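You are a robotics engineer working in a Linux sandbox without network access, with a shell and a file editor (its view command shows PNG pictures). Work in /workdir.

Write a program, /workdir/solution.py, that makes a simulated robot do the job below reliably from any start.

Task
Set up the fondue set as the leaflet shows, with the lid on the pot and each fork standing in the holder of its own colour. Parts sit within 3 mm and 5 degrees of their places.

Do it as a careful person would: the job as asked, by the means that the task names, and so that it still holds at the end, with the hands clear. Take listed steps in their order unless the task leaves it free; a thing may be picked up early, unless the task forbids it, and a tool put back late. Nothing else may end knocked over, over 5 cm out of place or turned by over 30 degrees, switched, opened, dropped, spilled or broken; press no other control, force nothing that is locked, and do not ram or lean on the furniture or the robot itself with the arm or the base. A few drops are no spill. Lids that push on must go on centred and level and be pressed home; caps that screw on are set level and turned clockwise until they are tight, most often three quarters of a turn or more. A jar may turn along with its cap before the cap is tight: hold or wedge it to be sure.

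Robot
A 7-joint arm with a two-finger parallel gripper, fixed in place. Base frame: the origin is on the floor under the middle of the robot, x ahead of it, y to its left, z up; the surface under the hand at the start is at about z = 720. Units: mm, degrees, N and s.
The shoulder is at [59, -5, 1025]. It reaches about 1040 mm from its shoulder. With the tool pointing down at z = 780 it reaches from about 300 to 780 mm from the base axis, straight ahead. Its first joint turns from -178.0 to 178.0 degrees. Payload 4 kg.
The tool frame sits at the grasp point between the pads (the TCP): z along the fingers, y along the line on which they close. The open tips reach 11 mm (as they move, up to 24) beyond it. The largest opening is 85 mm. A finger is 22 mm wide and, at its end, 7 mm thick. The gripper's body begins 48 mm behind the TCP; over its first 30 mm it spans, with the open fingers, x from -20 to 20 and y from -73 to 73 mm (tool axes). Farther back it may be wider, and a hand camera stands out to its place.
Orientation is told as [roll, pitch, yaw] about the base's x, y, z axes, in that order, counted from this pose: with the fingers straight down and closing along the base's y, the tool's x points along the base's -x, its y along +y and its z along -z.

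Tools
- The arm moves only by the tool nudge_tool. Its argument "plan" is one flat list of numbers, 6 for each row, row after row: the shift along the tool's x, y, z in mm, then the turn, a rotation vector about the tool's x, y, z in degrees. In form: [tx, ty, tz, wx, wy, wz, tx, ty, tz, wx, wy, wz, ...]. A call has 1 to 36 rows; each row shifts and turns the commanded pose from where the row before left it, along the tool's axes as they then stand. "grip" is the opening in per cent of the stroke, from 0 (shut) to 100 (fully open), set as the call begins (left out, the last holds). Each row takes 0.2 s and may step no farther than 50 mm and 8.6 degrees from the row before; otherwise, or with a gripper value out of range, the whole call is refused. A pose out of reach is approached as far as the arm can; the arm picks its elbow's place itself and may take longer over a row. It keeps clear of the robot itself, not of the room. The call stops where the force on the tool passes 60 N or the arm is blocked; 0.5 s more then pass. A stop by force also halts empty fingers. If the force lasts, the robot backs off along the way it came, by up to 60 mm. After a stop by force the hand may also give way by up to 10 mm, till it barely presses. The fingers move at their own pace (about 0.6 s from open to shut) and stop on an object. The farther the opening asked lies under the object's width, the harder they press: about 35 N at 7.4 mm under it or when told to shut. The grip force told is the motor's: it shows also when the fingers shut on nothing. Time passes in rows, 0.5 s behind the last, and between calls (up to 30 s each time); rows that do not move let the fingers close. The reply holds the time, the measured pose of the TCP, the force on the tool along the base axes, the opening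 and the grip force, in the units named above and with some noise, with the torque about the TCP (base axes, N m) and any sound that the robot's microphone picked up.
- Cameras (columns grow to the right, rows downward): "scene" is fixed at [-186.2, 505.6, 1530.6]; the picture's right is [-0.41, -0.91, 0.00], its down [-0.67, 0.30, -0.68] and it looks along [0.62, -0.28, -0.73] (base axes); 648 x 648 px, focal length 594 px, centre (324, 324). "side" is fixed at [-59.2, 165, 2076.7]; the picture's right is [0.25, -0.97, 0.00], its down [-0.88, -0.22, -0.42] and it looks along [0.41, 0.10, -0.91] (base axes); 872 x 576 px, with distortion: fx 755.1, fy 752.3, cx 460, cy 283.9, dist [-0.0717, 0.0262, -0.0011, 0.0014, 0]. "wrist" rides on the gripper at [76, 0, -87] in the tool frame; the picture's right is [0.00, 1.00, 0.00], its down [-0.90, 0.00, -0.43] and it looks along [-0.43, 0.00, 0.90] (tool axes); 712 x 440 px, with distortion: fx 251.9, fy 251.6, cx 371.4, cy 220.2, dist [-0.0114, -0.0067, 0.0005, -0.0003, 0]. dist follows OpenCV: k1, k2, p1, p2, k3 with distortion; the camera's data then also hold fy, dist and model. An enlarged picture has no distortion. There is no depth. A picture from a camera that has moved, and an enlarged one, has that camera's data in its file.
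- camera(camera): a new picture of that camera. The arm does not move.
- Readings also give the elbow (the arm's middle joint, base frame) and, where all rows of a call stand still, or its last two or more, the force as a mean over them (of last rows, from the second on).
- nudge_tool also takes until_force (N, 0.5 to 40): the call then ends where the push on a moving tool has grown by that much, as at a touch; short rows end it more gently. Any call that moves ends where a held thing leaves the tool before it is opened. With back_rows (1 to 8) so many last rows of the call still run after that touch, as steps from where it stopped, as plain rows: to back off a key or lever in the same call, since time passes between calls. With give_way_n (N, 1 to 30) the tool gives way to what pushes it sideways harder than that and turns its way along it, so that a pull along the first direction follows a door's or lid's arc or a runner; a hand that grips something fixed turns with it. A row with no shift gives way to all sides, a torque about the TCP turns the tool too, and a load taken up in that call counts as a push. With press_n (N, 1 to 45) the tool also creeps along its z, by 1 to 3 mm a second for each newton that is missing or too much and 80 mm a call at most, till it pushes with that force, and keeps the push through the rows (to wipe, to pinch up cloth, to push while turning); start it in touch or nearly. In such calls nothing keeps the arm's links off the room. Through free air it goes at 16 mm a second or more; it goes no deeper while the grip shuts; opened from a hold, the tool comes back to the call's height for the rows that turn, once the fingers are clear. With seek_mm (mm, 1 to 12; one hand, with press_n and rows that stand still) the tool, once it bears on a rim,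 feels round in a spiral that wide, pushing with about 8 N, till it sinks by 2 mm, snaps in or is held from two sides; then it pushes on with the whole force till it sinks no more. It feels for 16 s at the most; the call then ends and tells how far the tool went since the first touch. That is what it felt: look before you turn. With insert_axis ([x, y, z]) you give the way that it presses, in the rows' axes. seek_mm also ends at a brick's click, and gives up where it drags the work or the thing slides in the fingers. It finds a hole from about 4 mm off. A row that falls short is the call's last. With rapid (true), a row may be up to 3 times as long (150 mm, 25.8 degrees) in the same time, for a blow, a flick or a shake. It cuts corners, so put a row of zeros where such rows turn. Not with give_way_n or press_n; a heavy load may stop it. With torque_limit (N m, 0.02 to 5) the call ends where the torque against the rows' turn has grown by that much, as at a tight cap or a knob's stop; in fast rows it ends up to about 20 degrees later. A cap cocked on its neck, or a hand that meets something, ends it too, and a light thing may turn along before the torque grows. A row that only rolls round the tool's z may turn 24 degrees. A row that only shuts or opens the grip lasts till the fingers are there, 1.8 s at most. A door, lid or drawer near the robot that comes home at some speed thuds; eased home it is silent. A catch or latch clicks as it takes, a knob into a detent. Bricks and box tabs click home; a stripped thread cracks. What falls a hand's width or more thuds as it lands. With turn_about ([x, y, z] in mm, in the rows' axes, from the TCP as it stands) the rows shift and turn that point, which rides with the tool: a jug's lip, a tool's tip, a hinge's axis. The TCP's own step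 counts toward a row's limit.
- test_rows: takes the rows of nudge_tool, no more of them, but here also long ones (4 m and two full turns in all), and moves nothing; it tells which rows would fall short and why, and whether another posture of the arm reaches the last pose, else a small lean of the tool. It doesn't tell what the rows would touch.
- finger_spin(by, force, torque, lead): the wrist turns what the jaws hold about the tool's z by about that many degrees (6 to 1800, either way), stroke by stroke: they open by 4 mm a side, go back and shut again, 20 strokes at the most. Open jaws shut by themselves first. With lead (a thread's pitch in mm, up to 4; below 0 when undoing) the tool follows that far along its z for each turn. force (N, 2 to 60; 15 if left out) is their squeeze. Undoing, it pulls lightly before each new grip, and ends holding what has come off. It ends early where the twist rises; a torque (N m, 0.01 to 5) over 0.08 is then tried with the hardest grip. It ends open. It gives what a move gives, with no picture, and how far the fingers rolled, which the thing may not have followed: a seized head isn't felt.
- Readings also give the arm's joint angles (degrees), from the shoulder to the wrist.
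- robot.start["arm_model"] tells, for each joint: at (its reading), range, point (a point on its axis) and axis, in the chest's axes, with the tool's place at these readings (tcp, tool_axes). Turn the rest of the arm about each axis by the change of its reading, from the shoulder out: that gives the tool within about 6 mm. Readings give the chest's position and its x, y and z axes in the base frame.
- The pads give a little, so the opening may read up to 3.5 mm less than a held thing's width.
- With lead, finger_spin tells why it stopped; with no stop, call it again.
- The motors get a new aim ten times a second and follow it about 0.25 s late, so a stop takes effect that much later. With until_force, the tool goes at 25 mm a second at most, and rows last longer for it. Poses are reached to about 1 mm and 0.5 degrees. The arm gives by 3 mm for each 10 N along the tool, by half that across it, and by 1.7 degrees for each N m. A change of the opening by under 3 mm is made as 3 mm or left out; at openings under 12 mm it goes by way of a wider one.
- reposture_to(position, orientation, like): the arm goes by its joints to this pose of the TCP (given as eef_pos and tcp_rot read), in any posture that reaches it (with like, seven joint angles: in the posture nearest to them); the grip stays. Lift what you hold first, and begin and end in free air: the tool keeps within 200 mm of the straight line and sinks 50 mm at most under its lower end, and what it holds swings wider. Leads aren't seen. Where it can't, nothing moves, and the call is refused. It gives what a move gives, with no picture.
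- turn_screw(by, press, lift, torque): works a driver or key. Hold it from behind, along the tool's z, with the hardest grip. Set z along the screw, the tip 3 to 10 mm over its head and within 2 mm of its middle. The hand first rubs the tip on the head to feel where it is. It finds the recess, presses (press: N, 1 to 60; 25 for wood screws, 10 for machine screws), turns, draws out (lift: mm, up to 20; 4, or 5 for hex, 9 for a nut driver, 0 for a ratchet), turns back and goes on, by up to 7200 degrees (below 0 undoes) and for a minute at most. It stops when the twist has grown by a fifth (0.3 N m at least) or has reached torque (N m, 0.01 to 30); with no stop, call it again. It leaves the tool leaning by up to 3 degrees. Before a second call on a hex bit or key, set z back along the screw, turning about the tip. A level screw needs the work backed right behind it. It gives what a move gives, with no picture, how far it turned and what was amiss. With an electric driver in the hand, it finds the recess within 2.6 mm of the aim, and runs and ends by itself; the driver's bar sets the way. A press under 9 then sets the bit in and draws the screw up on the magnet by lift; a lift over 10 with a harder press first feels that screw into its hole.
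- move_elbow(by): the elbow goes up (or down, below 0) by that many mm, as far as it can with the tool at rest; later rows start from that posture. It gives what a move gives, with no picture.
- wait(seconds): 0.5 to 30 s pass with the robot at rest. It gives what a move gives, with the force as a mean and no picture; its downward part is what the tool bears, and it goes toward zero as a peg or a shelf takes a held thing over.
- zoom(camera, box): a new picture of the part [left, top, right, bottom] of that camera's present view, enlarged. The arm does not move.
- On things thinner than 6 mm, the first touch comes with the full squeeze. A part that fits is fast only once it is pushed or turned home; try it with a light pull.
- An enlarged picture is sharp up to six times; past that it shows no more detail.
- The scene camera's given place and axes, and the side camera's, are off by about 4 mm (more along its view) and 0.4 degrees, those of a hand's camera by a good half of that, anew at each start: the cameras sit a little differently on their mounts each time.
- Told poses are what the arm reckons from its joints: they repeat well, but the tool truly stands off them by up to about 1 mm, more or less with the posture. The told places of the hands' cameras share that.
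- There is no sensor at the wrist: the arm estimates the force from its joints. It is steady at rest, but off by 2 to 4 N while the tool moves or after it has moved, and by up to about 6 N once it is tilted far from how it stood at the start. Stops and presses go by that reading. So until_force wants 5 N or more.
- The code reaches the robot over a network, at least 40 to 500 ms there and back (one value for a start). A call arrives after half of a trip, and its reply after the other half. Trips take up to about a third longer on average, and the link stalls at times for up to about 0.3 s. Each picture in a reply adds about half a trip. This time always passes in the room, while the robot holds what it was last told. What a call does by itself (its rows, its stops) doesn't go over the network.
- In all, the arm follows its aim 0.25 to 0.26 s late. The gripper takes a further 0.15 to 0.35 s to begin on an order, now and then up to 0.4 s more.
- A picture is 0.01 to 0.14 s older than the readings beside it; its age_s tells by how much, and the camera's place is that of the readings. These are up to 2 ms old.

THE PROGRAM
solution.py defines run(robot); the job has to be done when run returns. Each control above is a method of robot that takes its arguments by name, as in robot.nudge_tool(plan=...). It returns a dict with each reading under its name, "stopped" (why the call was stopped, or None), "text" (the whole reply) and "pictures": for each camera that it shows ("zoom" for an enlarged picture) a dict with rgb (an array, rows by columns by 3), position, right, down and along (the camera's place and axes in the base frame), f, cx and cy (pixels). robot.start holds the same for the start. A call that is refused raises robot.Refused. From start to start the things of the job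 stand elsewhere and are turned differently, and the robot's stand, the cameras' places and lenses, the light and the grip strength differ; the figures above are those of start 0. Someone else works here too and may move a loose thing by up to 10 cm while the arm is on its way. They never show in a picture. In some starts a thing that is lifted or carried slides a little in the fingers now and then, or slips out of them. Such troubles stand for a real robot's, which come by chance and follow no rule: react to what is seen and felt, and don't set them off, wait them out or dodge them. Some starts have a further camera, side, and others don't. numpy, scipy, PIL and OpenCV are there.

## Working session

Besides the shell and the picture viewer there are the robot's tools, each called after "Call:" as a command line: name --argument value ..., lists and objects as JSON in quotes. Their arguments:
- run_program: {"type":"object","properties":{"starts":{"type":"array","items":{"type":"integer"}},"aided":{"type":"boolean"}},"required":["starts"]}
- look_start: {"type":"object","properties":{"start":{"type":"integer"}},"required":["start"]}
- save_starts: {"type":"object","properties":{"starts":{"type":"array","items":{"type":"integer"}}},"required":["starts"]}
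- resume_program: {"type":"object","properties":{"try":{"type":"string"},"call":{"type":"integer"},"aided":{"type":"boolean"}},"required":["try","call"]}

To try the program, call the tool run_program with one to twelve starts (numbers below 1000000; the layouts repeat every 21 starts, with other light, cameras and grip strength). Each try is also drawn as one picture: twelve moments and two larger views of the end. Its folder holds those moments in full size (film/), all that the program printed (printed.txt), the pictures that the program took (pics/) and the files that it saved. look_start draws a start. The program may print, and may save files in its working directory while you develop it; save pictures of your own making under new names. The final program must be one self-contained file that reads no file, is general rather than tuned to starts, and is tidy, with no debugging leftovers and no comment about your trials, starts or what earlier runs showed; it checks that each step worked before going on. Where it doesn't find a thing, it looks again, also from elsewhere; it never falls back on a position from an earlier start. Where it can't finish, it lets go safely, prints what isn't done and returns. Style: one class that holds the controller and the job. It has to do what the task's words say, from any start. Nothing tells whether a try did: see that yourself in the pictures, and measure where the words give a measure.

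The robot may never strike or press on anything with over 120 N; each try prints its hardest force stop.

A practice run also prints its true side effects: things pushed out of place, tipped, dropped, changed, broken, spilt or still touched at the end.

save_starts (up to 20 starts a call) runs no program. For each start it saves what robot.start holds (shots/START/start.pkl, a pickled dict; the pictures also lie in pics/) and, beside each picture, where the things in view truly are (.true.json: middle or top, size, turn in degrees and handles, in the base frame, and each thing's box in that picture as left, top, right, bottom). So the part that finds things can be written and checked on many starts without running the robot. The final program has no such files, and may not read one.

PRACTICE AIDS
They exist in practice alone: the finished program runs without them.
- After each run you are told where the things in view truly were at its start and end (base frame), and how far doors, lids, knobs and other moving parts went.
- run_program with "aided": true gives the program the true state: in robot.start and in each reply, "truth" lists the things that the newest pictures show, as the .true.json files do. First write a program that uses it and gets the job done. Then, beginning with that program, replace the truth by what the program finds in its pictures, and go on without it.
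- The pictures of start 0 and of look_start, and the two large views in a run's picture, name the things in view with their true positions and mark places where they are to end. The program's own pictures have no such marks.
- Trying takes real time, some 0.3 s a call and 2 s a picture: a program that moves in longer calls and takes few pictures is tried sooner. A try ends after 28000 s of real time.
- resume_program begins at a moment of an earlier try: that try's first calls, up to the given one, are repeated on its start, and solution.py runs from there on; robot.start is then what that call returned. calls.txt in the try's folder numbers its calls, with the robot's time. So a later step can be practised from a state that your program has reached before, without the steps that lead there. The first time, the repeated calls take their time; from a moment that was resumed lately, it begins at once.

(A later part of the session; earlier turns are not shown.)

```bash
cd /workdir && sed -n 1,330p src/d_job.py
```

```text
# ---------------------------------------------------------------- the arm's ways

CRUISE = TABLE + 235
ROOMY = 25.0


def azimuth(position):
    return bearing(position - SHOULDER)


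def distance_out(position):
    return norm((position - SHOULDER)[:2])


def polar(angle, distance, height):
    return np.r_[(SHOULDER + distance * heading(angle))[:2], height]


def twist_of(tool):
    """The wrist's roll from the middle of its range, where the camera is on the far side."""
    return wrap(yaw_of(tool @ FINGERS_DOWN) + 180 - azimuth(tool[:3, 3]))


def overreach(tool):
    """How far the tool has to come toward the robot to be in reach."""
    wrist = apply(tool, [0, 0, -WRIST_LENGTH]) - SHOULDER
    return norm(wrist[:2]) - np.sqrt(max(ARM_REACH ** 2 - wrist[2] ** 2, 0))


def in_reach(tool):
    return shift(*-max(overreach(tool) + 5, 0) * heading(azimuth(tool[:3, 3]))) @ tool


def line(start, end, pace):
    """Poses on the straight way, no farther apart than pace or a row's turn."""
    step = step_of(inv(start) @ end)
    count = int(max(1, np.ceil(norm(step[:3]) / pace), np.ceil(norm(step[3:]) / 8)))
    return [start @ motion(step * (k + 1) / count) for k in range(count)]


def arc(start, end, roll):
    """Poses on the way round the robot, the wrist rolling by roll."""
    ends = [np.array([azimuth(pose[:3, 3]), distance_out(pose[:3, 3]), pose[2, 3]]) for pose in (start, end)]
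    change = np.r_[wrap(ends[1][0] - ends[0][0]), (ends[1] - ends[0])[1:]]
    yaw, spin = yaw_of(start @ FINGERS_DOWN), roll + change[0]
    first, last = inv(level(start[:3, 3], yaw)) @ start, inv(level(end[:3, 3], yaw + spin)) @ end
    lean = step_of(inv(first) @ last)
    count = int(max(1, np.ceil(norm(end[:3, 3] - start[:3, 3]) / 25), np.ceil((abs(spin) + norm(lean)) / 7.5)))
    return [level(polar(*(ends[0] + share * change)), yaw + share * spin) @ first @ motion(share * lean)
            for share in np.arange(1, count + 1) / count]


def viewpoint(target, twist=0.0, lean=0.0, height=CRUISE):
    """The tool's pose at that height from which the camera sees the target past the fingers."""
    tool = hand_pose(height * UP, azimuth(target) - 180 + twist, lean)
    eye, ray = apply(tool, MOUNT[:3, 3]), tool[:3, :3] @ [-0.15, 0, 1]
    return shift(*(target - eye - ray * (target[2] - eye[2]) / ray[2])) @ tool


def middle_of(name, pose):
    cloud = thing_cloud(name)
    return apply(pose, (cloud.min(0) + cloud.max(0)) / 2)


def misfit(name, pose, seat):
    """How far a part stands off its seat, in mm and degrees."""
    offset, spin = inv(seat) @ pose, HANDLING[kind_of(name)].spin
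    twisted = abs(wrap(yaw_of(offset), spin)) if spin > 30 else 0.0
    return norm(offset[:3, 3]), max(tilt_of(offset), twisted)


# ---------------------------------------------------------------- the job


class FondueSetter:
    def __init__(self, robot):
        self.robot, self.reading = robot, robot.start
        self.mount, self.lens = MOUNT, lens_of(robot.start["pictures"]["wrist"])
        self.table_colour = None
        self.poses, self.seats, self.done = {}, dict(SEATS), []
        self.held, self.hold = None, None
        self.shots, self.known, self.job, self.touched = 0, {}, None, False  # DEV

    def log(self, *words):  # DEV
        print(f"{self.reading['clock']:6.1f}", *[np.round(w, 2) if isinstance(w, (float, np.ndarray, np.floating)) else w for w in words], file=open("log.txt", "a"))  # DEV
  # DEV
    def draw(self, tag, views, items):  # DEV
        for view in views:  # DEV
            self.shots += 1  # DEV
            im = (255 * (view.rgb / 255.) ** 0.7).astype(np.uint8)  # DEV
            for name, pose in items:  # DEV
                points = visible_edges(SOLIDS[name], pose, view.camera[:3, 3], view.hand)[0]  # DEV
                pixels, inside = project(view, points)  # DEV
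                for u in pixels[inside]:  # DEV
                    cv2.circle(im, tuple(int(round(c * 16)) for c in u), 8, (255, 0, 255), -1, cv2.LINE_AA, 4)  # DEV
            stem = f"d{self.shots:03d}_{tag.replace(' ', '_')}"  # DEV
            cv2.imwrite(stem + ".jpg", im[..., ::-1])  # DEV
            pickle.dump(dict(picture={**view.picture, 'rgb': cv2.imencode('.png', view.rgb)[1]}, camera=view.camera, tool=view.tool, width=view.width, items=items, poses=dict(self.poses), table=self.table_colour), open(stem + ".pkl", "wb"))  # DEV
  # DEV
    def truly(self, name):  # DEV
        word = name.split()[0] + " fondue fork" if kind_of(name) == "fork" else kind_of(name)  # DEV
        rows = [t for t in self.truth if t["name"].endswith(word)]  # DEV
        if rows and name in self.poses:  # DEV
            pose = self.tool() @ self.hold if name == self.held else self.poses[name]  # DEV
            mid = middle_of(name, pose)  # DEV
            t = min(rows, key=lambda t: norm(t["centre"] - mid))  # DEV
            return f"TRUE-mine {np.round(t['centre'] - mid, 1)} tilt {t['tilt']}/{tilt_of(pose):.1f}"  # DEV
        return ""  # DEV
  # DEV
    # ------------------------------------------------------------ moving

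    def tool(self):
        return shift(*self.reading["eef_pos"]) @ turn("xyz", self.reading["tcp_rot"]) @ FINGERS_DOWN

    def width(self):
        return self.reading["grip_width"]

    def rows(self, path, pace):
        poses = [self.tool()]
        for pose in path:
            poses += line(poses[-1], pose, pace)
        return np.array([step_of(inv(a) @ b) for a, b in zip(poses, poses[1:])])

    def move(self, path, pace=45.0, **options):
        """Moves the tool through the poses. Returns whether it got through without a stop."""
        rows = np.vstack([self.rows(path, pace), np.zeros(6)])
        for part in np.array_split(rows, -(-len(rows) // 36)):
            self.reading = self.robot.nudge_tool(plan=part.ravel().tolist(), **options)
            if self.reading["stopped"]:
                self.log("   STOP", self.reading["stopped"][:52], self.reading["eef_pos"], self.reading["ft_force"], self.width())  # DEV
                return False
        return True

    def settle(self, goal):
        """Takes out what is left of the way to the goal."""
        self.errors = []  # DEV
        self.settles = getattr(self, "settles", []) + [self.errors]  # DEV
        pickle.dump(self.settles, open("settles.pkl", "wb"))  # DEV
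        for _ in range(3):
            error = step_of(inv(self.tool()) @ goal)
            self.log("      settle", error) if 0 else 0  # DEV
            self.errors.append(error)  # DEV
            if norm(error[:3]) < 0.5 and norm(error[3:]) < 0.3 or not self.move([goal], 15):
                return

    def grip(self, opening):
        self.reading = self.robot.nudge_tool(plan=[0.0] * 6, grip=100 * min(opening / FULL_OPENING, 1))

    def obstacles(self, *skipped):
        clouds = [apply(pose, thing_cloud(name)) for name, pose in self.poses.items() if name not in skipped]
        return cKDTree(np.vstack([SHOULDER, *clouds]))

    def gap(self, obstacles, cloud, tools):
        """The least room that the cloud, riding on the tool, has at those poses."""
        points = np.vstack([apply(tool, cloud) for tool in tools])
        return min(obstacles.query(points, distance_upper_bound=ROOMY)[0].min(), ROOMY)

    def load(self):
        """The hand and what it holds, as points in the tool's frame."""
        hand = hand_cloud(round(self.width()))
        return np.vstack([hand, apply(self.hold, thing_cloud(self.held))]) if self.held else hand

    def roll_to(self, goal):
        """By how much the wrist rolls on its way to the goal, within its range."""
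        joint = self.reading["joint angles"][6]
        return twist_of(goal) - joint - wrap(twist_of(self.tool()) - joint)

    def route(self, goal):
        """The lowest way up, round and down to the goal that keeps clear of all things."""
        start, cloud, obstacles = self.tool(), self.load(), self.obstacles(self.held)
        hang = -min(apply(shift(*-tool[:3, 3]) @ tool, cloud)[:, 2].min() for tool in (start, goal))
        wanted = min(self.gap(obstacles, cloud, [start, goal]), 18.0) - 2
        lowest = TABLE + 80 + hang if self.held else CRUISE
        best = -1, []
        for height in np.arange(lowest, TABLE + 400, 20):
            first, last = (raised(tool, max(height - tool[2, 3], 0)) for tool in (start, goal))
            path = line(start, first, 30) + arc(first, last, self.roll_to(goal)) + line(last, goal, 30)
            path = [in_reach(tool) for tool in path[:-1]] + [goal]
            room = self.gap(obstacles, cloud, path)
            if room > best[0]:
                best = room, path
            if room >= wanted:
                break
        self.log("   route", round(height), "room", best[0], "wanted", wanted) if best[0] < wanted else 0  # DEV
        return best[1]

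    def travel(self, goal):
        """Goes to the goal clear of all things. Returns whether the tool got there."""
        for _ in range(2):
            if not self.move(self.route(goal)):
                return False
            error = step_of(inv(self.tool()) @ goal)
            if norm(error[:3]) < 10 and norm(error[3:]) < 4:
                return True
            self.log("   SHORT", error, self.reading["joint angles"])  # DEV
        return False

    def unfold(self, angle):
        """Brings the arm into its working posture, high over the table."""
        tool = self.tool()
        self.move([raised(tool, max(TABLE + 400 - tool[2, 3], 0))], grip=100)
        try:
            self.reading = self.robot.reposture_to(position=polar(angle, 430, TABLE + 400).tolist(),
                                                   orientation=[0, 0, wrap(angle - 180)],
                                                   like=[angle, 20, 0, 70, 0, 90, 0])
        except self.robot.Refused:
            self.travel(hand_pose(polar(angle, 430, TABLE + 400), angle - 180))

    # ------------------------------------------------------------ looking

    def look(self, points=None):
        """A picture of the hand's camera, enlarged to the points."""
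        box = self.frame_round(points) if points is not None else None
        reply = self.robot.zoom(camera="wrist", box=box) if box else self.robot.camera(camera="wrist")
        picture = reply["pictures"]["zoom" if box else "wrist"]
        self.truth = reply.get("truth", [])  # DEV
        for t in self.truth:  # DEV
            old = self.known.setdefault(t["name"], [])  # DEV
            if all(norm(np.subtract(t["centre"], c)) > 3 for c in old):  # DEV
                if len(old) >= (3 if "leg" in t["name"] else 1) and not (self.job and t["name"].endswith(kind_of(self.job)) and ("fork" not in self.job or t["name"].split()[0] == self.job.split()[0]) and self.touched):  # DEV
                    self.log("   MOVED", t["name"], old[-1], "->", t["centre"], "tilt", t["tilt"], "tcp", self.reading["eef_pos"])  # DEV
                old.append(t["centre"])  # DEV
        tool = told_camera(picture) @ inv(MOUNT)
        tool[:3, 3] = self.reading["eef_pos"]
        view = view_of(picture, tool @ self.mount, [(hand_solids(round(self.width())), tool)])
        view.tool = tool
        view.picture, view.width = picture, self.width()  # DEV
        if self.table_colour is None:
            self.table_colour = table_colour(view)
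        return balance(view, self.table_colour)

    def frame_round(self, points):
        pixels, inside = project(SimpleNamespace(camera=self.tool() @ self.mount, **self.lens), points)
        if not inside.any():
            return None
        size = self.lens["size"]
        low, high = pixels[inside].min(0) - 18, pixels[inside].max(0) + 18
        half = size / 2 * np.clip(np.max((high - low) / size), 1 / 6, 1)
        centre = np.clip((low + high) / 2, half, size - half)
        return [int(round(value)) for value in (*(centre - half), *(centre + half))]

    def look_at(self, *names):
        return self.look(np.vstack([apply(self.poses[name], thing_cloud(name)) for name in names]))

    def others(self, *names):
        return [(SOLIDS[name], pose) for name, pose in self.poses.items() if name not in (*names, "leaflet")]

    def views_of(self, names, sides=(-70, 70)):
        """Enlarged pictures of the things from several sides."""
        target = middle_of(names[0], self.poses[names[0]])
        obstacles, cloud, views = self.obstacles(), self.load(), []
        for side in sides:
            options = [in_reach(viewpoint(target, twist, lean, height) @ shift(y=side))
                       for height in (CRUISE, CRUISE + 50, CRUISE + 110) for lean in (0, 20, 35) for twist in (0,)]
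            self.travel(max(options, key=lambda tool: self.gap(obstacles, cloud, [tool])
                            - 0.2 * max(280 - distance_out(tool[:3, 3]), 0)))
            views.append(self.look_at(*names))
        return views

    # ------------------------------------------------------------ finding the things

    def base_guesses(self):
        """Places where the base may stand: as the fixed cameras show it, then as a sweep of the hand's does."""
        found = []
        for name, picture in self.robot.start["pictures"].items():
            if name != "wrist":
                view = view_of(picture, told_camera(picture))
                found += search("base", shift(z=TABLE), TABLE + PLATE_TOP, 0, [balance(view, table_colour(view))],
                                (300, 0), 640, 4.0)[:2]
        for score, pose in sorted(found, key=lambda pair: -pair[0]):
            if 300 < distance_out(pose[:3, 3]) < 750:
                yield pose[:3, 3]
        for angle in (0, 40, -40, 80, -80):
            self.travel(hand_pose(polar(angle, 430, TABLE + 400), angle - 180, 20))
            yield search("base", shift(z=TABLE), TABLE + PLATE_TOP, 0, [self.look()],
                         polar(angle, 530, 0), 380, 4.0)[0][1][:3, 3]

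    def find_base(self):
        """Finds the base and the colours of its holders, and measures on it how the camera sits on the hand."""
        for count, place in enumerate(self.base_guesses()):
            if count == 0:
                self.unfold(azimuth(place))
            self.travel(in_reach(viewpoint(place, 0, 15, CRUISE + 60)))
            self.table_colour = None
            self.look()
            view = self.look(apply(shift(*place), thing_cloud("base") * 1.2))
            guess = search("base", shift(z=TABLE), TABLE + HOLDER_TOP, 360, [view], place, 170, 1.5)[0][1]
            pose, support = fit("base", guess, [view], [4, 4, 2, 0.4, 0.4, 3], reach=9)
            self.log("base", pose[:3, 3], yaw_of(pose), support)  # DEV
            self.draw("base", [view], [("base", pose)])  # DEV
            if support > 0.4:
                break
        else:
            raise RuntimeError("the base is not to be found")
        self.poses["base"] = pose
        views, sightings = [view], [(view.camera, pose)]
        for twist, height in ((135, CRUISE + 50), (45, CRUISE - 15), (-45, CRUISE + 50), (-135, CRUISE - 15)):
            self.travel(in_reach(viewpoint(pose[:3, 3], twist, 0, height)))
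            views.append(self.look_at("base"))
            seen, support = fit("base", pose, views[-1:], [4, 4, 2, 0.4, 0.4, 2], reach=12)
            if support > 0.4:
                sightings.append((views[-1].camera, seen))
        correction, self.poses["base"], left = calibrate("base", sightings)
        self.log("calibrated", len(sightings), step_of(correction), self.poses["base"][:3, 3], left)  # DEV
        self.mount = self.mount @ correction
        for view in views:
            view.camera = view.tool @ self.mount
        walls = [apply(self.poses["base"] @ at, tube(8.8, 8.9, 20, HOLDER_TOP).skin) for at in HOLDERS]
        for at, tint in zip(HOLDERS, self.tints_of(walls, views, self.others())):
            self.seats[tint + " fork"] = "base", at @ shift(z=PLATE_TOP)

    def tints_of(self, surfaces, views, things):
        """Shares the six tints out among six surfaces."""
        colours = [colours_at(points, views, things) for points in surfaces]
        shares = np.array([[has_tint(seen, tint).sum() / (len(seen) + 1) for tint in FORK_TINTS] for seen in colours])
        chosen = linear_sum_assignment(-shares)
        self.log("tints", [FORK_TINTS[k] for k in chosen[1]], shares[chosen], (shares.sum(1) - shares[chosen]))  # DEV
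        return [FORK_TINTS[k] for k in chosen[1]]

    def survey(self):
        """Wide pictures of the table round the base."""
        base, views = self.poses["base"][:3, 3], []
        for offset in (-30, 0, 30):
            angle = azimuth(base) + offset
            self.travel(hand_pose(polar(angle, distance_out(base) - 100, TABLE + 410), angle - 180, 20))
            views.append(self.look())
        return views

    def overlaps(self, name, pose):
        centre = middle_of(name, pose)[:2]
```

```bash
cd /workdir && sed -n 331,800p src/d_job.py
```

```text
        return any(norm(apply(other, thing_cloud(thing))[:, :2] - centre, axis=1).min() < 15
                   or norm(other[:2, 3] - centre) < 60 and thing == "ring"
                   for thing, other in self.poses.items() if thing != name)

    def spot(self, name, views, centre, reach):
        """The likeliest pose of a thing that stands on the table, and how well the views bear it out."""
        face, period = FACES[name]
        table, options = self.poses["base"][2, 3], [(0.0, None)]
        for score, guess in search(name, shift(z=table), table + face, period or 30 * (name == "collar"), views, centre, reach + 40):
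            if norm(guess[:2, 3] - centre[:2]) < reach and not self.overlaps(name, guess) and len(options) < 4:
                pose, support = fit(name, guess, views, [2, 2, 0.3, 0.1, 0.1, 3], self.others(name))
                options.append((np.sqrt(max(score, 0) * support), pose))
        self.log("spot", name, [(round(float(a), 2), np.round(p[:2, 3]).tolist()) for a, p in options[1:]])  # DEV
        return max(options, key=lambda option: option[0])

    def find_things(self):
        views, base = self.survey(), self.poses["base"][:3, 3]
        for name in ("pot", "lid", "ring", "block", "rack", "tin", "collar", "cup"):
            score, pose = self.spot(name, views, base, 420)
            if pose is None:
                raise RuntimeError(f"the {name} is not to be found")
            self.poses[name] = pose
        self.poses["leaflet"] = search("leaflet", shift(z=TABLE), TABLE + 1, 360, views, base, 560, 4.0)[0][1]
        self.draw("survey", views, list(self.poses.items()))  # DEV
        self.find_legs()
        self.find_forks()

    def find_legs(self):
        rack = self.poses["rack"]
        self.poses.update({name: rack @ pocket for name, pocket in zip(LEGS, POCKETS)})
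        views = self.views_of(["rack", *LEGS])
        rack = fit("rack", rack, views, [3, 3, 0.3, 0.1, 0.1, 2])[0]
        ways = [[fit("leg", way @ pocket @ turn("y", 4), views, [1, 0.7, 0.7, 1.5, 3, 1.5], [(SOLIDS["rack"], rack)])
                 for pocket in POCKETS] for way in (rack, rack @ turn("z", 180))]
        legs = max(ways, key=lambda way: sum(support for _, support in way))
        self.log("legs", np.array([[s for _, s in way] for way in ways]).ravel())  # DEV
        self.poses.update({name: pose for name, (pose, _) in zip(LEGS, legs)}, rack=rack)
        self.draw("legs", views, [(name, self.poses[name]) for name in ("rack", *LEGS)])  # DEV

    def find_forks(self):
        block, names = self.poses["block"], [tint + " fork" for tint in FORK_TINTS]
        self.poses.update({name: block @ hole @ shift(z=-40) for name, hole in zip(names, BLOCK_HOLES)})
        views = self.views_of(["block", *names], (-110, 0, 110))
        block = fit("block", block, views, [3, 3, 0.3, 0.1, 0.1, 2])[0]
        forks = [fit("fork", block @ hole @ shift(z=-40), views, [0.7, 0.7, 0.5, 3.5, 3.5, 0.01],
                     [(SOLIDS["block"], block)], block @ hole @ shift(z=-20), 16) for hole in BLOCK_HOLES]
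        self.log("forks", np.array([s for _, s in forks]))  # DEV
        things = [(SOLIDS["fork"], pose) for pose, _ in forks]
        tints = self.tints_of([apply(pose, SOLIDS["fork"][0].skin) for pose, _ in forks], views, things)
        self.poses.update({tint + " fork": pose for tint, (pose, _) in zip(tints, forks)}, block=block)
        self.draw("forks", views, [(name, self.poses[name]) for name in ("block", *names)])  # DEV

    def refit(self, name, views, slack, reach=6.0, frame=None):
        pose, support = fit(name, self.poses[name], views, slack, self.others(name), frame, reach)
        self.log("  fit", name, step_of(inv(self.poses[name]) @ pose), "support", support)  # DEV
        self.draw(name, views, [(name, pose)])  # DEV
        if support > 0.25:
            self.poses[name] = pose
        return support > 0.25

    # ------------------------------------------------------------ handling the parts

    def seat_of(self, name):
        carrier, place = self.seats[name]
        return level(self.poses[carrier][:3, 3], yaw_of(self.poses["base"])) @ place

    def rating(self, tool, part, obstacles, opening):
        """How well the hand can work at this pose."""
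        if overreach(tool) > -5:
            return -1000.0
        room = self.gap(obstacles, hand_cloud(opening), [tool @ shift(z=-part.standoff * k) for k in (0, 0.5, 1)])
        return (room - 4 * max(8 - room, 0) - 0.25 * tilt_of(tool @ FINGERS_DOWN) - 0.01 * abs(twist_of(tool))
                - 0.4 * max(abs(twist_of(tool)) - 155, 0) - 0.2 * max(overreach(tool) + 30, 0))

    def best_spin(self, name, hold):
        """Of the turns in which the part fits its seat, the handiest, and its rating."""
        part, seat, obstacles = HANDLING[kind_of(name)], self.seat_of(name), self.obstacles(name)
        return max((self.rating(seat @ turn("z", spin) @ inv(hold), part, obstacles, part.width + 12), spin)
                   for spin in range(0, 360, part.spin))

    def best_grasp(self, name):
        part, obstacles = HANDLING[kind_of(name)], self.obstacles(name)
        ratings = [self.rating(self.poses[name] @ grasp, part, obstacles, part.opening) for grasp in part.grasps]
        handy = np.argsort(ratings)[::-1][:40 if part.spin > 30 else 3]
        hidden = [12 * (kind_of(name) == "leg" and part.grasps[k][0, 0] > 0) for k in handy]
        totals = [ratings[k] + self.best_spin(name, inv(part.grasps[k]))[0] - h for k, h in zip(handy, hidden)]
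        k = handy[np.argmax(totals)]
        self.log("grasp", name, "rating", ratings[k], max(totals) - ratings[k], "twist", twist_of(self.poses[name] @ part.grasps[k]), "lean", tilt_of(self.poses[name] @ part.grasps[k] @ FINGERS_DOWN))  # DEV
        return part.grasps[k]

    def pick(self, name):
        """Grasps a part and lifts it. Returns whether it is in the hand."""
        kind, part, grasp = kind_of(name), HANDLING[kind_of(name)], self.best_grasp(name)
        self.grip(part.opening)
        if not self.travel(self.poses[name] @ grasp @ shift(z=-part.standoff)):
            return False
        slack = {"leg": [1, 1, 0.5, 1.5, 2, 1.5], "fork": [1, 1, 0.5, 3, 3, 0.01]}.get(kind, [3, 3, 0.3, 0.2, 0.2, 3])
        if not self.refit(name, [self.look_at(name)], slack, 9):
            return False
        self.log("  ", self.truly(name))  # DEV
        goal = self.poses[name] @ grasp
        self.settle(goal @ shift(z=-part.standoff))
        if not self.move([goal], 5, until_force=10):
            self.move([self.tool() @ shift(z=-part.standoff)], 15)
            return False
        self.settle(goal)
        self.grip(0)
        self.log("  gripped", self.width(), step_of(inv(goal) @ self.tool()), self.reading["ft_force"])  # DEV
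        if abs(self.width() - part.width) > 4:
            self.grip(part.opening)
            self.move([self.tool() @ shift(z=-part.standoff)], 15)
            return False
        self.held, self.hold = name, inv(self.tool()) @ self.poses[name]
        self.touched = True  # DEV
        way = self.poses[name][:3, 2] * {"fork": 52, "leg": 22}.get(kind, 20)
        return self.move([in_reach(shift(*way) @ self.tool())], 8)

    def measure_hold(self):
        """Measures how the part sits between the fingers. Returns whether it is seen there."""
        self.poses[self.held] = self.tool() @ self.hold
        view = self.look_at(self.held)
        guess = view.tool @ self.hold
        firm = fit(self.held, guess, [view], [0.2, 0.6, 0.2, 0.8, 0.3, 0.6], (), view.tool, 3.5)
        slid = fit(self.held, guess, [view], [3, 1, 4, 2, 5, 2], (), view.tool, 14)
        pose, support = slid if slid[1] > firm[1] + 0.04 else firm
        self.log("  hold", "SLID" if pose is slid[0] else "firm", step_of(inv(view.tool) @ pose @ inv(self.hold)), "foot", (inv(view.tool) @ pose)[:3, 3] - self.hold[:3, 3], "support", firm[1], slid[1], self.width())  # DEV
        self.draw("held " + self.held, [view], [(self.held, pose), ])  # DEV
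        if support > 0.25:
            self.hold, self.poses[self.held] = inv(view.tool) @ pose, pose
        self.log("  ", self.truly(self.held))  # DEV
        return support > 0.25

    def check_base(self):
        """Measures the base anew from where the hand is; what it carries follows it."""
        before = self.poses["base"]
        self.refit("base", [self.look_at("base")], [1, 1, 0.5, 0.05, 0.05, 0.5], 4)
        for name in self.done:
            self.poses[name] = self.poses["base"] @ inv(before) @ self.poses[name]

    def place(self, name):
        """Carries the held part to its seat and lowers it in. Returns whether it went home."""
        part, spin = HANDLING[kind_of(name)], self.best_spin(name, self.hold)[1]

        def tool_at(height):
            return raised(self.seat_of(name) @ turn("z", spin) @ inv(self.hold), height)

        aside = shift(*self.seat_of(name)[:3, 0] * 45 + 30 * UP) if kind_of(name) == "leg" else np.eye(4)
        for _ in range(3):
            if not self.travel(aside @ tool_at(part.depth + 22)):
                return False
            self.measure_hold()
            self.move([tool_at(part.depth + 22)], 20)
            self.check_base()
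            self.move([tool_at(part.depth + 6)], 8)
            self.settle(tool_at(part.depth + 6))
            self.move([tool_at(-3)], 3, until_force=15 if kind_of(name) in ("ring", "pot") else 10)
            miss = step_of(inv(self.seat_of(name) @ turn("z", spin)) @ self.tool() @ self.hold)
            self.log("  lowered", miss, self.reading["ft_force"], self.reading["wrist_torque"], self.reading["joint angles"][6])  # DEV
            if miss[2] < 2.5:
                return True
            self.move([raised(self.tool(), part.depth + 22 - miss[2])], 8)
        return False

    def let_go(self):
        part = HANDLING[kind_of(self.held)]
        self.poses[self.held] = self.tool() @ self.hold
        self.held = None
        self.grip(part.width + 12)
        self.move([self.tool() @ shift(z=-part.standoff)], 12)

    def find_again(self, name, place):
        if name not in FACES:
            raise RuntimeError(f"the {name} is lost")
        self.poses.pop(name)
        self.grip(FULL_OPENING)
        views = []
        for side in (-70, 70):
            self.travel(in_reach(viewpoint(place, 0, 15, CRUISE + 90) @ shift(y=side)))
            views.append(self.look(place + 170 * np.array([[-1, -1, 0], [1, -1, 0], [1, 1, 0], [-1, 1, 0], [0, 0, 0]])))
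        score, pose = self.spot(name, views, place, 200)
        self.draw("again", views, [(name, pose)] if pose is not None else [])  # DEV
        if score < 0.35:
            raise RuntimeError(f"the {name} is lost")
        self.poses[name] = pose

    def install(self, name):
        self.job, self.touched = name, False  # DEV
        for _ in range(4):
            place = self.poses[name][:3, 3]
            if not (self.pick(name) and self.measure_hold() and self.place(name)):
                if self.held and self.width() > HANDLING[kind_of(name)].width - 4 and self.reading["grasp_force"] > 10:
                    raise RuntimeError(f"the {name} did not go home")
                self.log("LOST", name, "held" if self.held else "before the grasp")  # DEV
                self.held, self.touched = None, False
                self.find_again(name, place)
                continue
            self.let_go()
            lean = 3 if kind_of(name) == "fork" else 1.5
            seen = self.refit(name, [self.look_at(name)], [1, 1, 1.5, lean, lean, 1.5], 9)
            self.log("placed", name, step_of(inv(self.seat_of(name)) @ self.poses[name]), self.truly(name))  # DEV
            self.done.append(name)
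            return

    def run(self):
        try:
            self.find_base()
            self.find_things()
            for name in self.seats:
                self.install(name)
        except RuntimeError as trouble:
            print("Stopped:", trouble)
            self.log("STOPPED", trouble)  # DEV
            self.robot.wait(seconds=2)  # DEV
        self.move([in_reach(raised(self.tool(), 120))])


def run(robot):
    FondueSetter(robot).run()
```

```bash
cd /workdir && cat dev.py && cat ev.sh && cat t5.py && ls runs | tail -30 && ls shots | head -30 && nproc && free -g
```

```text
import glob,json,pickle,time,sys,cv2,numpy as np
exec(''.join(open(f).read() for f in sorted(glob.glob('src/[abc]_*.py'))))
np.set_printoptions(precision=2,suppress=True,linewidth=160)
def truth(s):
    T={}
    for t in max((json.load(open(f))['things'] for f in glob.glob(f'shots/{s}/pics/*.true.json')),key=len): T.setdefault(t['name'],[]).append(t)
    return T
def oldview(f,mount=MOUNT,opening=85):
    d=pickle.load(open(f,'rb')); p=d['pic']; tool=told_camera(p)@inv(MOUNT); tool[:3,3]=d['pos']
    v=view_of(p,tool@mount,[(hand_solids(opening),tool)]); v.tool=tool; return v
def overlay(v,items,others=(),sc=1):
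    im=(255*(v.rgb/255.)**0.7).astype(np.uint8); im=cv2.resize(im,None,fx=sc,fy=sc,interpolation=cv2.INTER_CUBIC)
    for kind,T in items:
        P,_,w=visible_edges(SOLIDS[kind] if isinstance(kind,str) else kind,T,v.camera[:3,3],[*others,*v.hand] if isinstance(kind,str) else [])
        px,ok=project(v,P)
        for u,ww in zip(px[ok],w[ok]): cv2.circle(im,tuple(int(round(((c+.5)*sc-.5)*16)) for c in u),9,(255,0,255) if ww>.9 else (0,255,0),-1,cv2.LINE_AA,4)
    return im
def show(f,ims,cols=2):
    h=max(i.shape[0] for i in ims); w=max(i.shape[1] for i in ims); rows=(len(ims)+cols-1)//cols
    M=np.zeros((rows*h,cols*w,3),np.uint8)
    for k,i in enumerate(ims):
        r,c=divmod(k,cols); M[r*h:r*h+i.shape[0],c*w:c*w+i.shape[1]]=i
    cv2.imwrite(f,M[...,::-1])
def load(f):
    d=pickle.load(open(f,'rb')); p=dict(d['picture']); p['rgb']=cv2.imdecode(p['rgb'],1)
    v=view_of(p,d['camera'],[(hand_solids(round(d['width'])),d['tool'])]); v.tool=d['tool']; v.d=d; v.width=d['width']
    return balance(v,d['table'])
def pics(run,*pats):
    return [f for p in pats for f in sorted(glob.glob(f'runs/{run}*/d{p}.pkl'))]
def sheet(files,cols=3,crop=None,sc=1.,out='v/a.png',raw=False):
    ims=[]
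    for f in files:
        im=(255*(load(f).rgb/255.)**0.7).astype(np.uint8) if raw else cv2.imread(f[:-4]+'.jpg')[...,::-1].copy()
        if crop: im=im[:,crop[0]:crop[1]]
        im=cv2.resize(im,None,fx=sc,fy=sc,interpolation=cv2.INTER_AREA if sc<1 else cv2.INTER_CUBIC)
        cv2.putText(im,f.split('/')[-1][:-4],(4,14),0,.45,(255,255,0),1); ims.append(im)
    show(out,ims,cols)
#!/bin/bash
# notable events of a run
for d in $(ls -d runs/$1*); do echo "== $d $(grep -c ' placed ' $d/log.txt) placed"; grep -E "${2:-MOVED|SLID|LOST|STOP|SHORT|route}" $d/log.txt | cut -c1-${3:-170} | sed 's/  */ /g'; done
from dev import *
# joint fit of pose and outline corners of a turned part
import copy
names={'cup':'burner cup','tin':'fuel tin','collar':'flame collar','ring':'pot ring','pot':'fondue pot','lid':'pot lid'}
T=truth(0); M=MOUNT@np.load('cal0b.npy')
def refine(k,make,p0,sig,V,g,rounds=(1.5,1.,.7,.5,.4,.3,.3)):
    p=np.array(p0,float); sig=np.array(sig,float); P=g
    for blur in rounds:
        SOLIDS[k]=make(p); rows=[];J=[]
        for v in V:
            r=trace(k,P,v,(),3); rows.append(r)
        rows=np.vstack(rows)
        # numeric derivative: nearest feature of the outline
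        loc=apply(inv(P),rows[:,:3]); acr=rows[:,3:6]@P[:3,:3]
        def corners(q): return np.vstack([b.corners for b in make(q) if b.half is None and np.allclose(b.frame,np.eye(4))])
        c0=corners(p); rz=np.c_[np.hypot(loc[:,0],loc[:,1]),loc[:,2]]
        d=norm(rz[:,None]-c0[None],axis=2); i=d.argmin(1); on=d.min(1)<1e-3
        out=unit(loc*[1,1,0]); A=[]
        for j in range(len(p)):
            q=p.copy(); q[j]+=1e-3; dc=(corners(q)-c0)/1e-3
            A.append(on*(dc[i,0]*np.sum(out*acr,1)+dc[i,1]*acr[:,2])*sig[j])
        slack=np.array([3,3,.05,.02,.02,3]); arms=np.c_[levers(rows,P)*slack,np.array(A).T]
        st=settle_step(rows,arms,np.r_[np.zeros(6),(p-p0)/sig],blur)
        P=P@motion(st[:6]*slack); p=p+st[6:]*sig
    SOLIDS[k]=make(p); return p,P
def views(k): return [oldview(f'runs/004_start0/{k}{i}.pkl',M) for i in range(2)]
def guess(k):
    t=T[names[k]][0]; c=t['centre']; g=level([c[0]+.4,c[1]+.4,720.7],t['yaw'])
    return g@shift(1.5,9) if k=='ring' else g
ims=[]
jobs={'collar':(lambda p:[lathe([(23,0),(p[0],0),(p[1],p[2]),(p[3],p[4]),(p[5],p[4]),(p[5],p[6]),(23,p[6])],'brass')],[26.6,26.6,13,25,17,11.8,13],[.5,.5,2,1,2,1,2]),
 'cup':(lambda p:[lathe([(0,0),(25.5,0),(p[0],p[1]),(p[0],p[2]),(p[3],p[4]),(p[5],p[4]),(p[6],p[7]),(p[6],p[8]),(0,p[8])])],[27,1.5,26.7,25.8,28,24.3,23,25.5,3],[.5,1,1,1,1,1,1,1,2]),
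 'tin':(lambda p:[lathe([(0,0),(21,0),(p[0],p[1]),(p[0],p[2]),(p[3],p[4]),(0,p[4])]),tube(0,p[5],36,p[6],'gel')],[22.5,1.5,34.5,21,36,18.45,36.2],[.5,1,1,1,1,1,1]),
 'ring':(lambda p:[lathe([(p[0],0),(p[1],0),(p[1],p[2]),(p[3],p[2]),(p[0],p[4])],'iron')]+SOLIDS['ring'][1:],[51,64,10,53.2,7.8],[1,1,1,1,1]),
 'pot':(lambda p:[lathe([(0,6),(58.5,6),(63,12),(65.5,35),(p[0],p[1]),(p[2],p[1]),(62.5,35),(p[3],p[4]),(0,p[4])])]+SOLIDS['pot'][1:],[66,62,63,59,13],[1,1,1,2,2]),
 'lid':(lambda p:[lathe([(0,6),(p[0],6),(p[0],p[1]),(50,14),(20,18),(0,18)],'red'),tube(0,61,0,6),lathe([(0,18),(8,18),(8,27),(p[2],p[3]),(p[2],p[4]),(p[5],p[6]),(0,p[6])],'iron')],[66,9,14.8,29.5,38,12.6,40],[1,1,1,1,1,1,1])}
for k,(mk,p0,sig) in jobs.items():
    V=views(k); p,P=refine(k,mk,p0,sig,V,guess(k)); print(k,p,P[:3,3],yaw_of(P).round(1),fit(k,P,V,[1,1,1,.5,.5,2],reach=2)[1].round(2))
    if k in('collar','cup'): ims+=[overlay(v,[(k,P)])[:,100:620] for v in V]
show('v/a.png',ims,2)
002_start1
003_start0
004_start0
005_start0
006_start0
007_start0
008_start19
008_start5
009_start10
009_start13
009_start15
009_start7
010_start0
011_start0
012_start1
012_start2
012_start3
012_start4
012_start5
012_start6
013_start1
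013_start2
013_start3
013_start4
013_start5
013_start7
013_start8
013_start9
0
1
10
11
12
13
14
15
16
17
18
19
2
3
4
5
6
7
8
9
2
               total        used        free      shared  buff/cache   available
Mem:               3           0           3           0           0           3
Swap:              0           0           0
```

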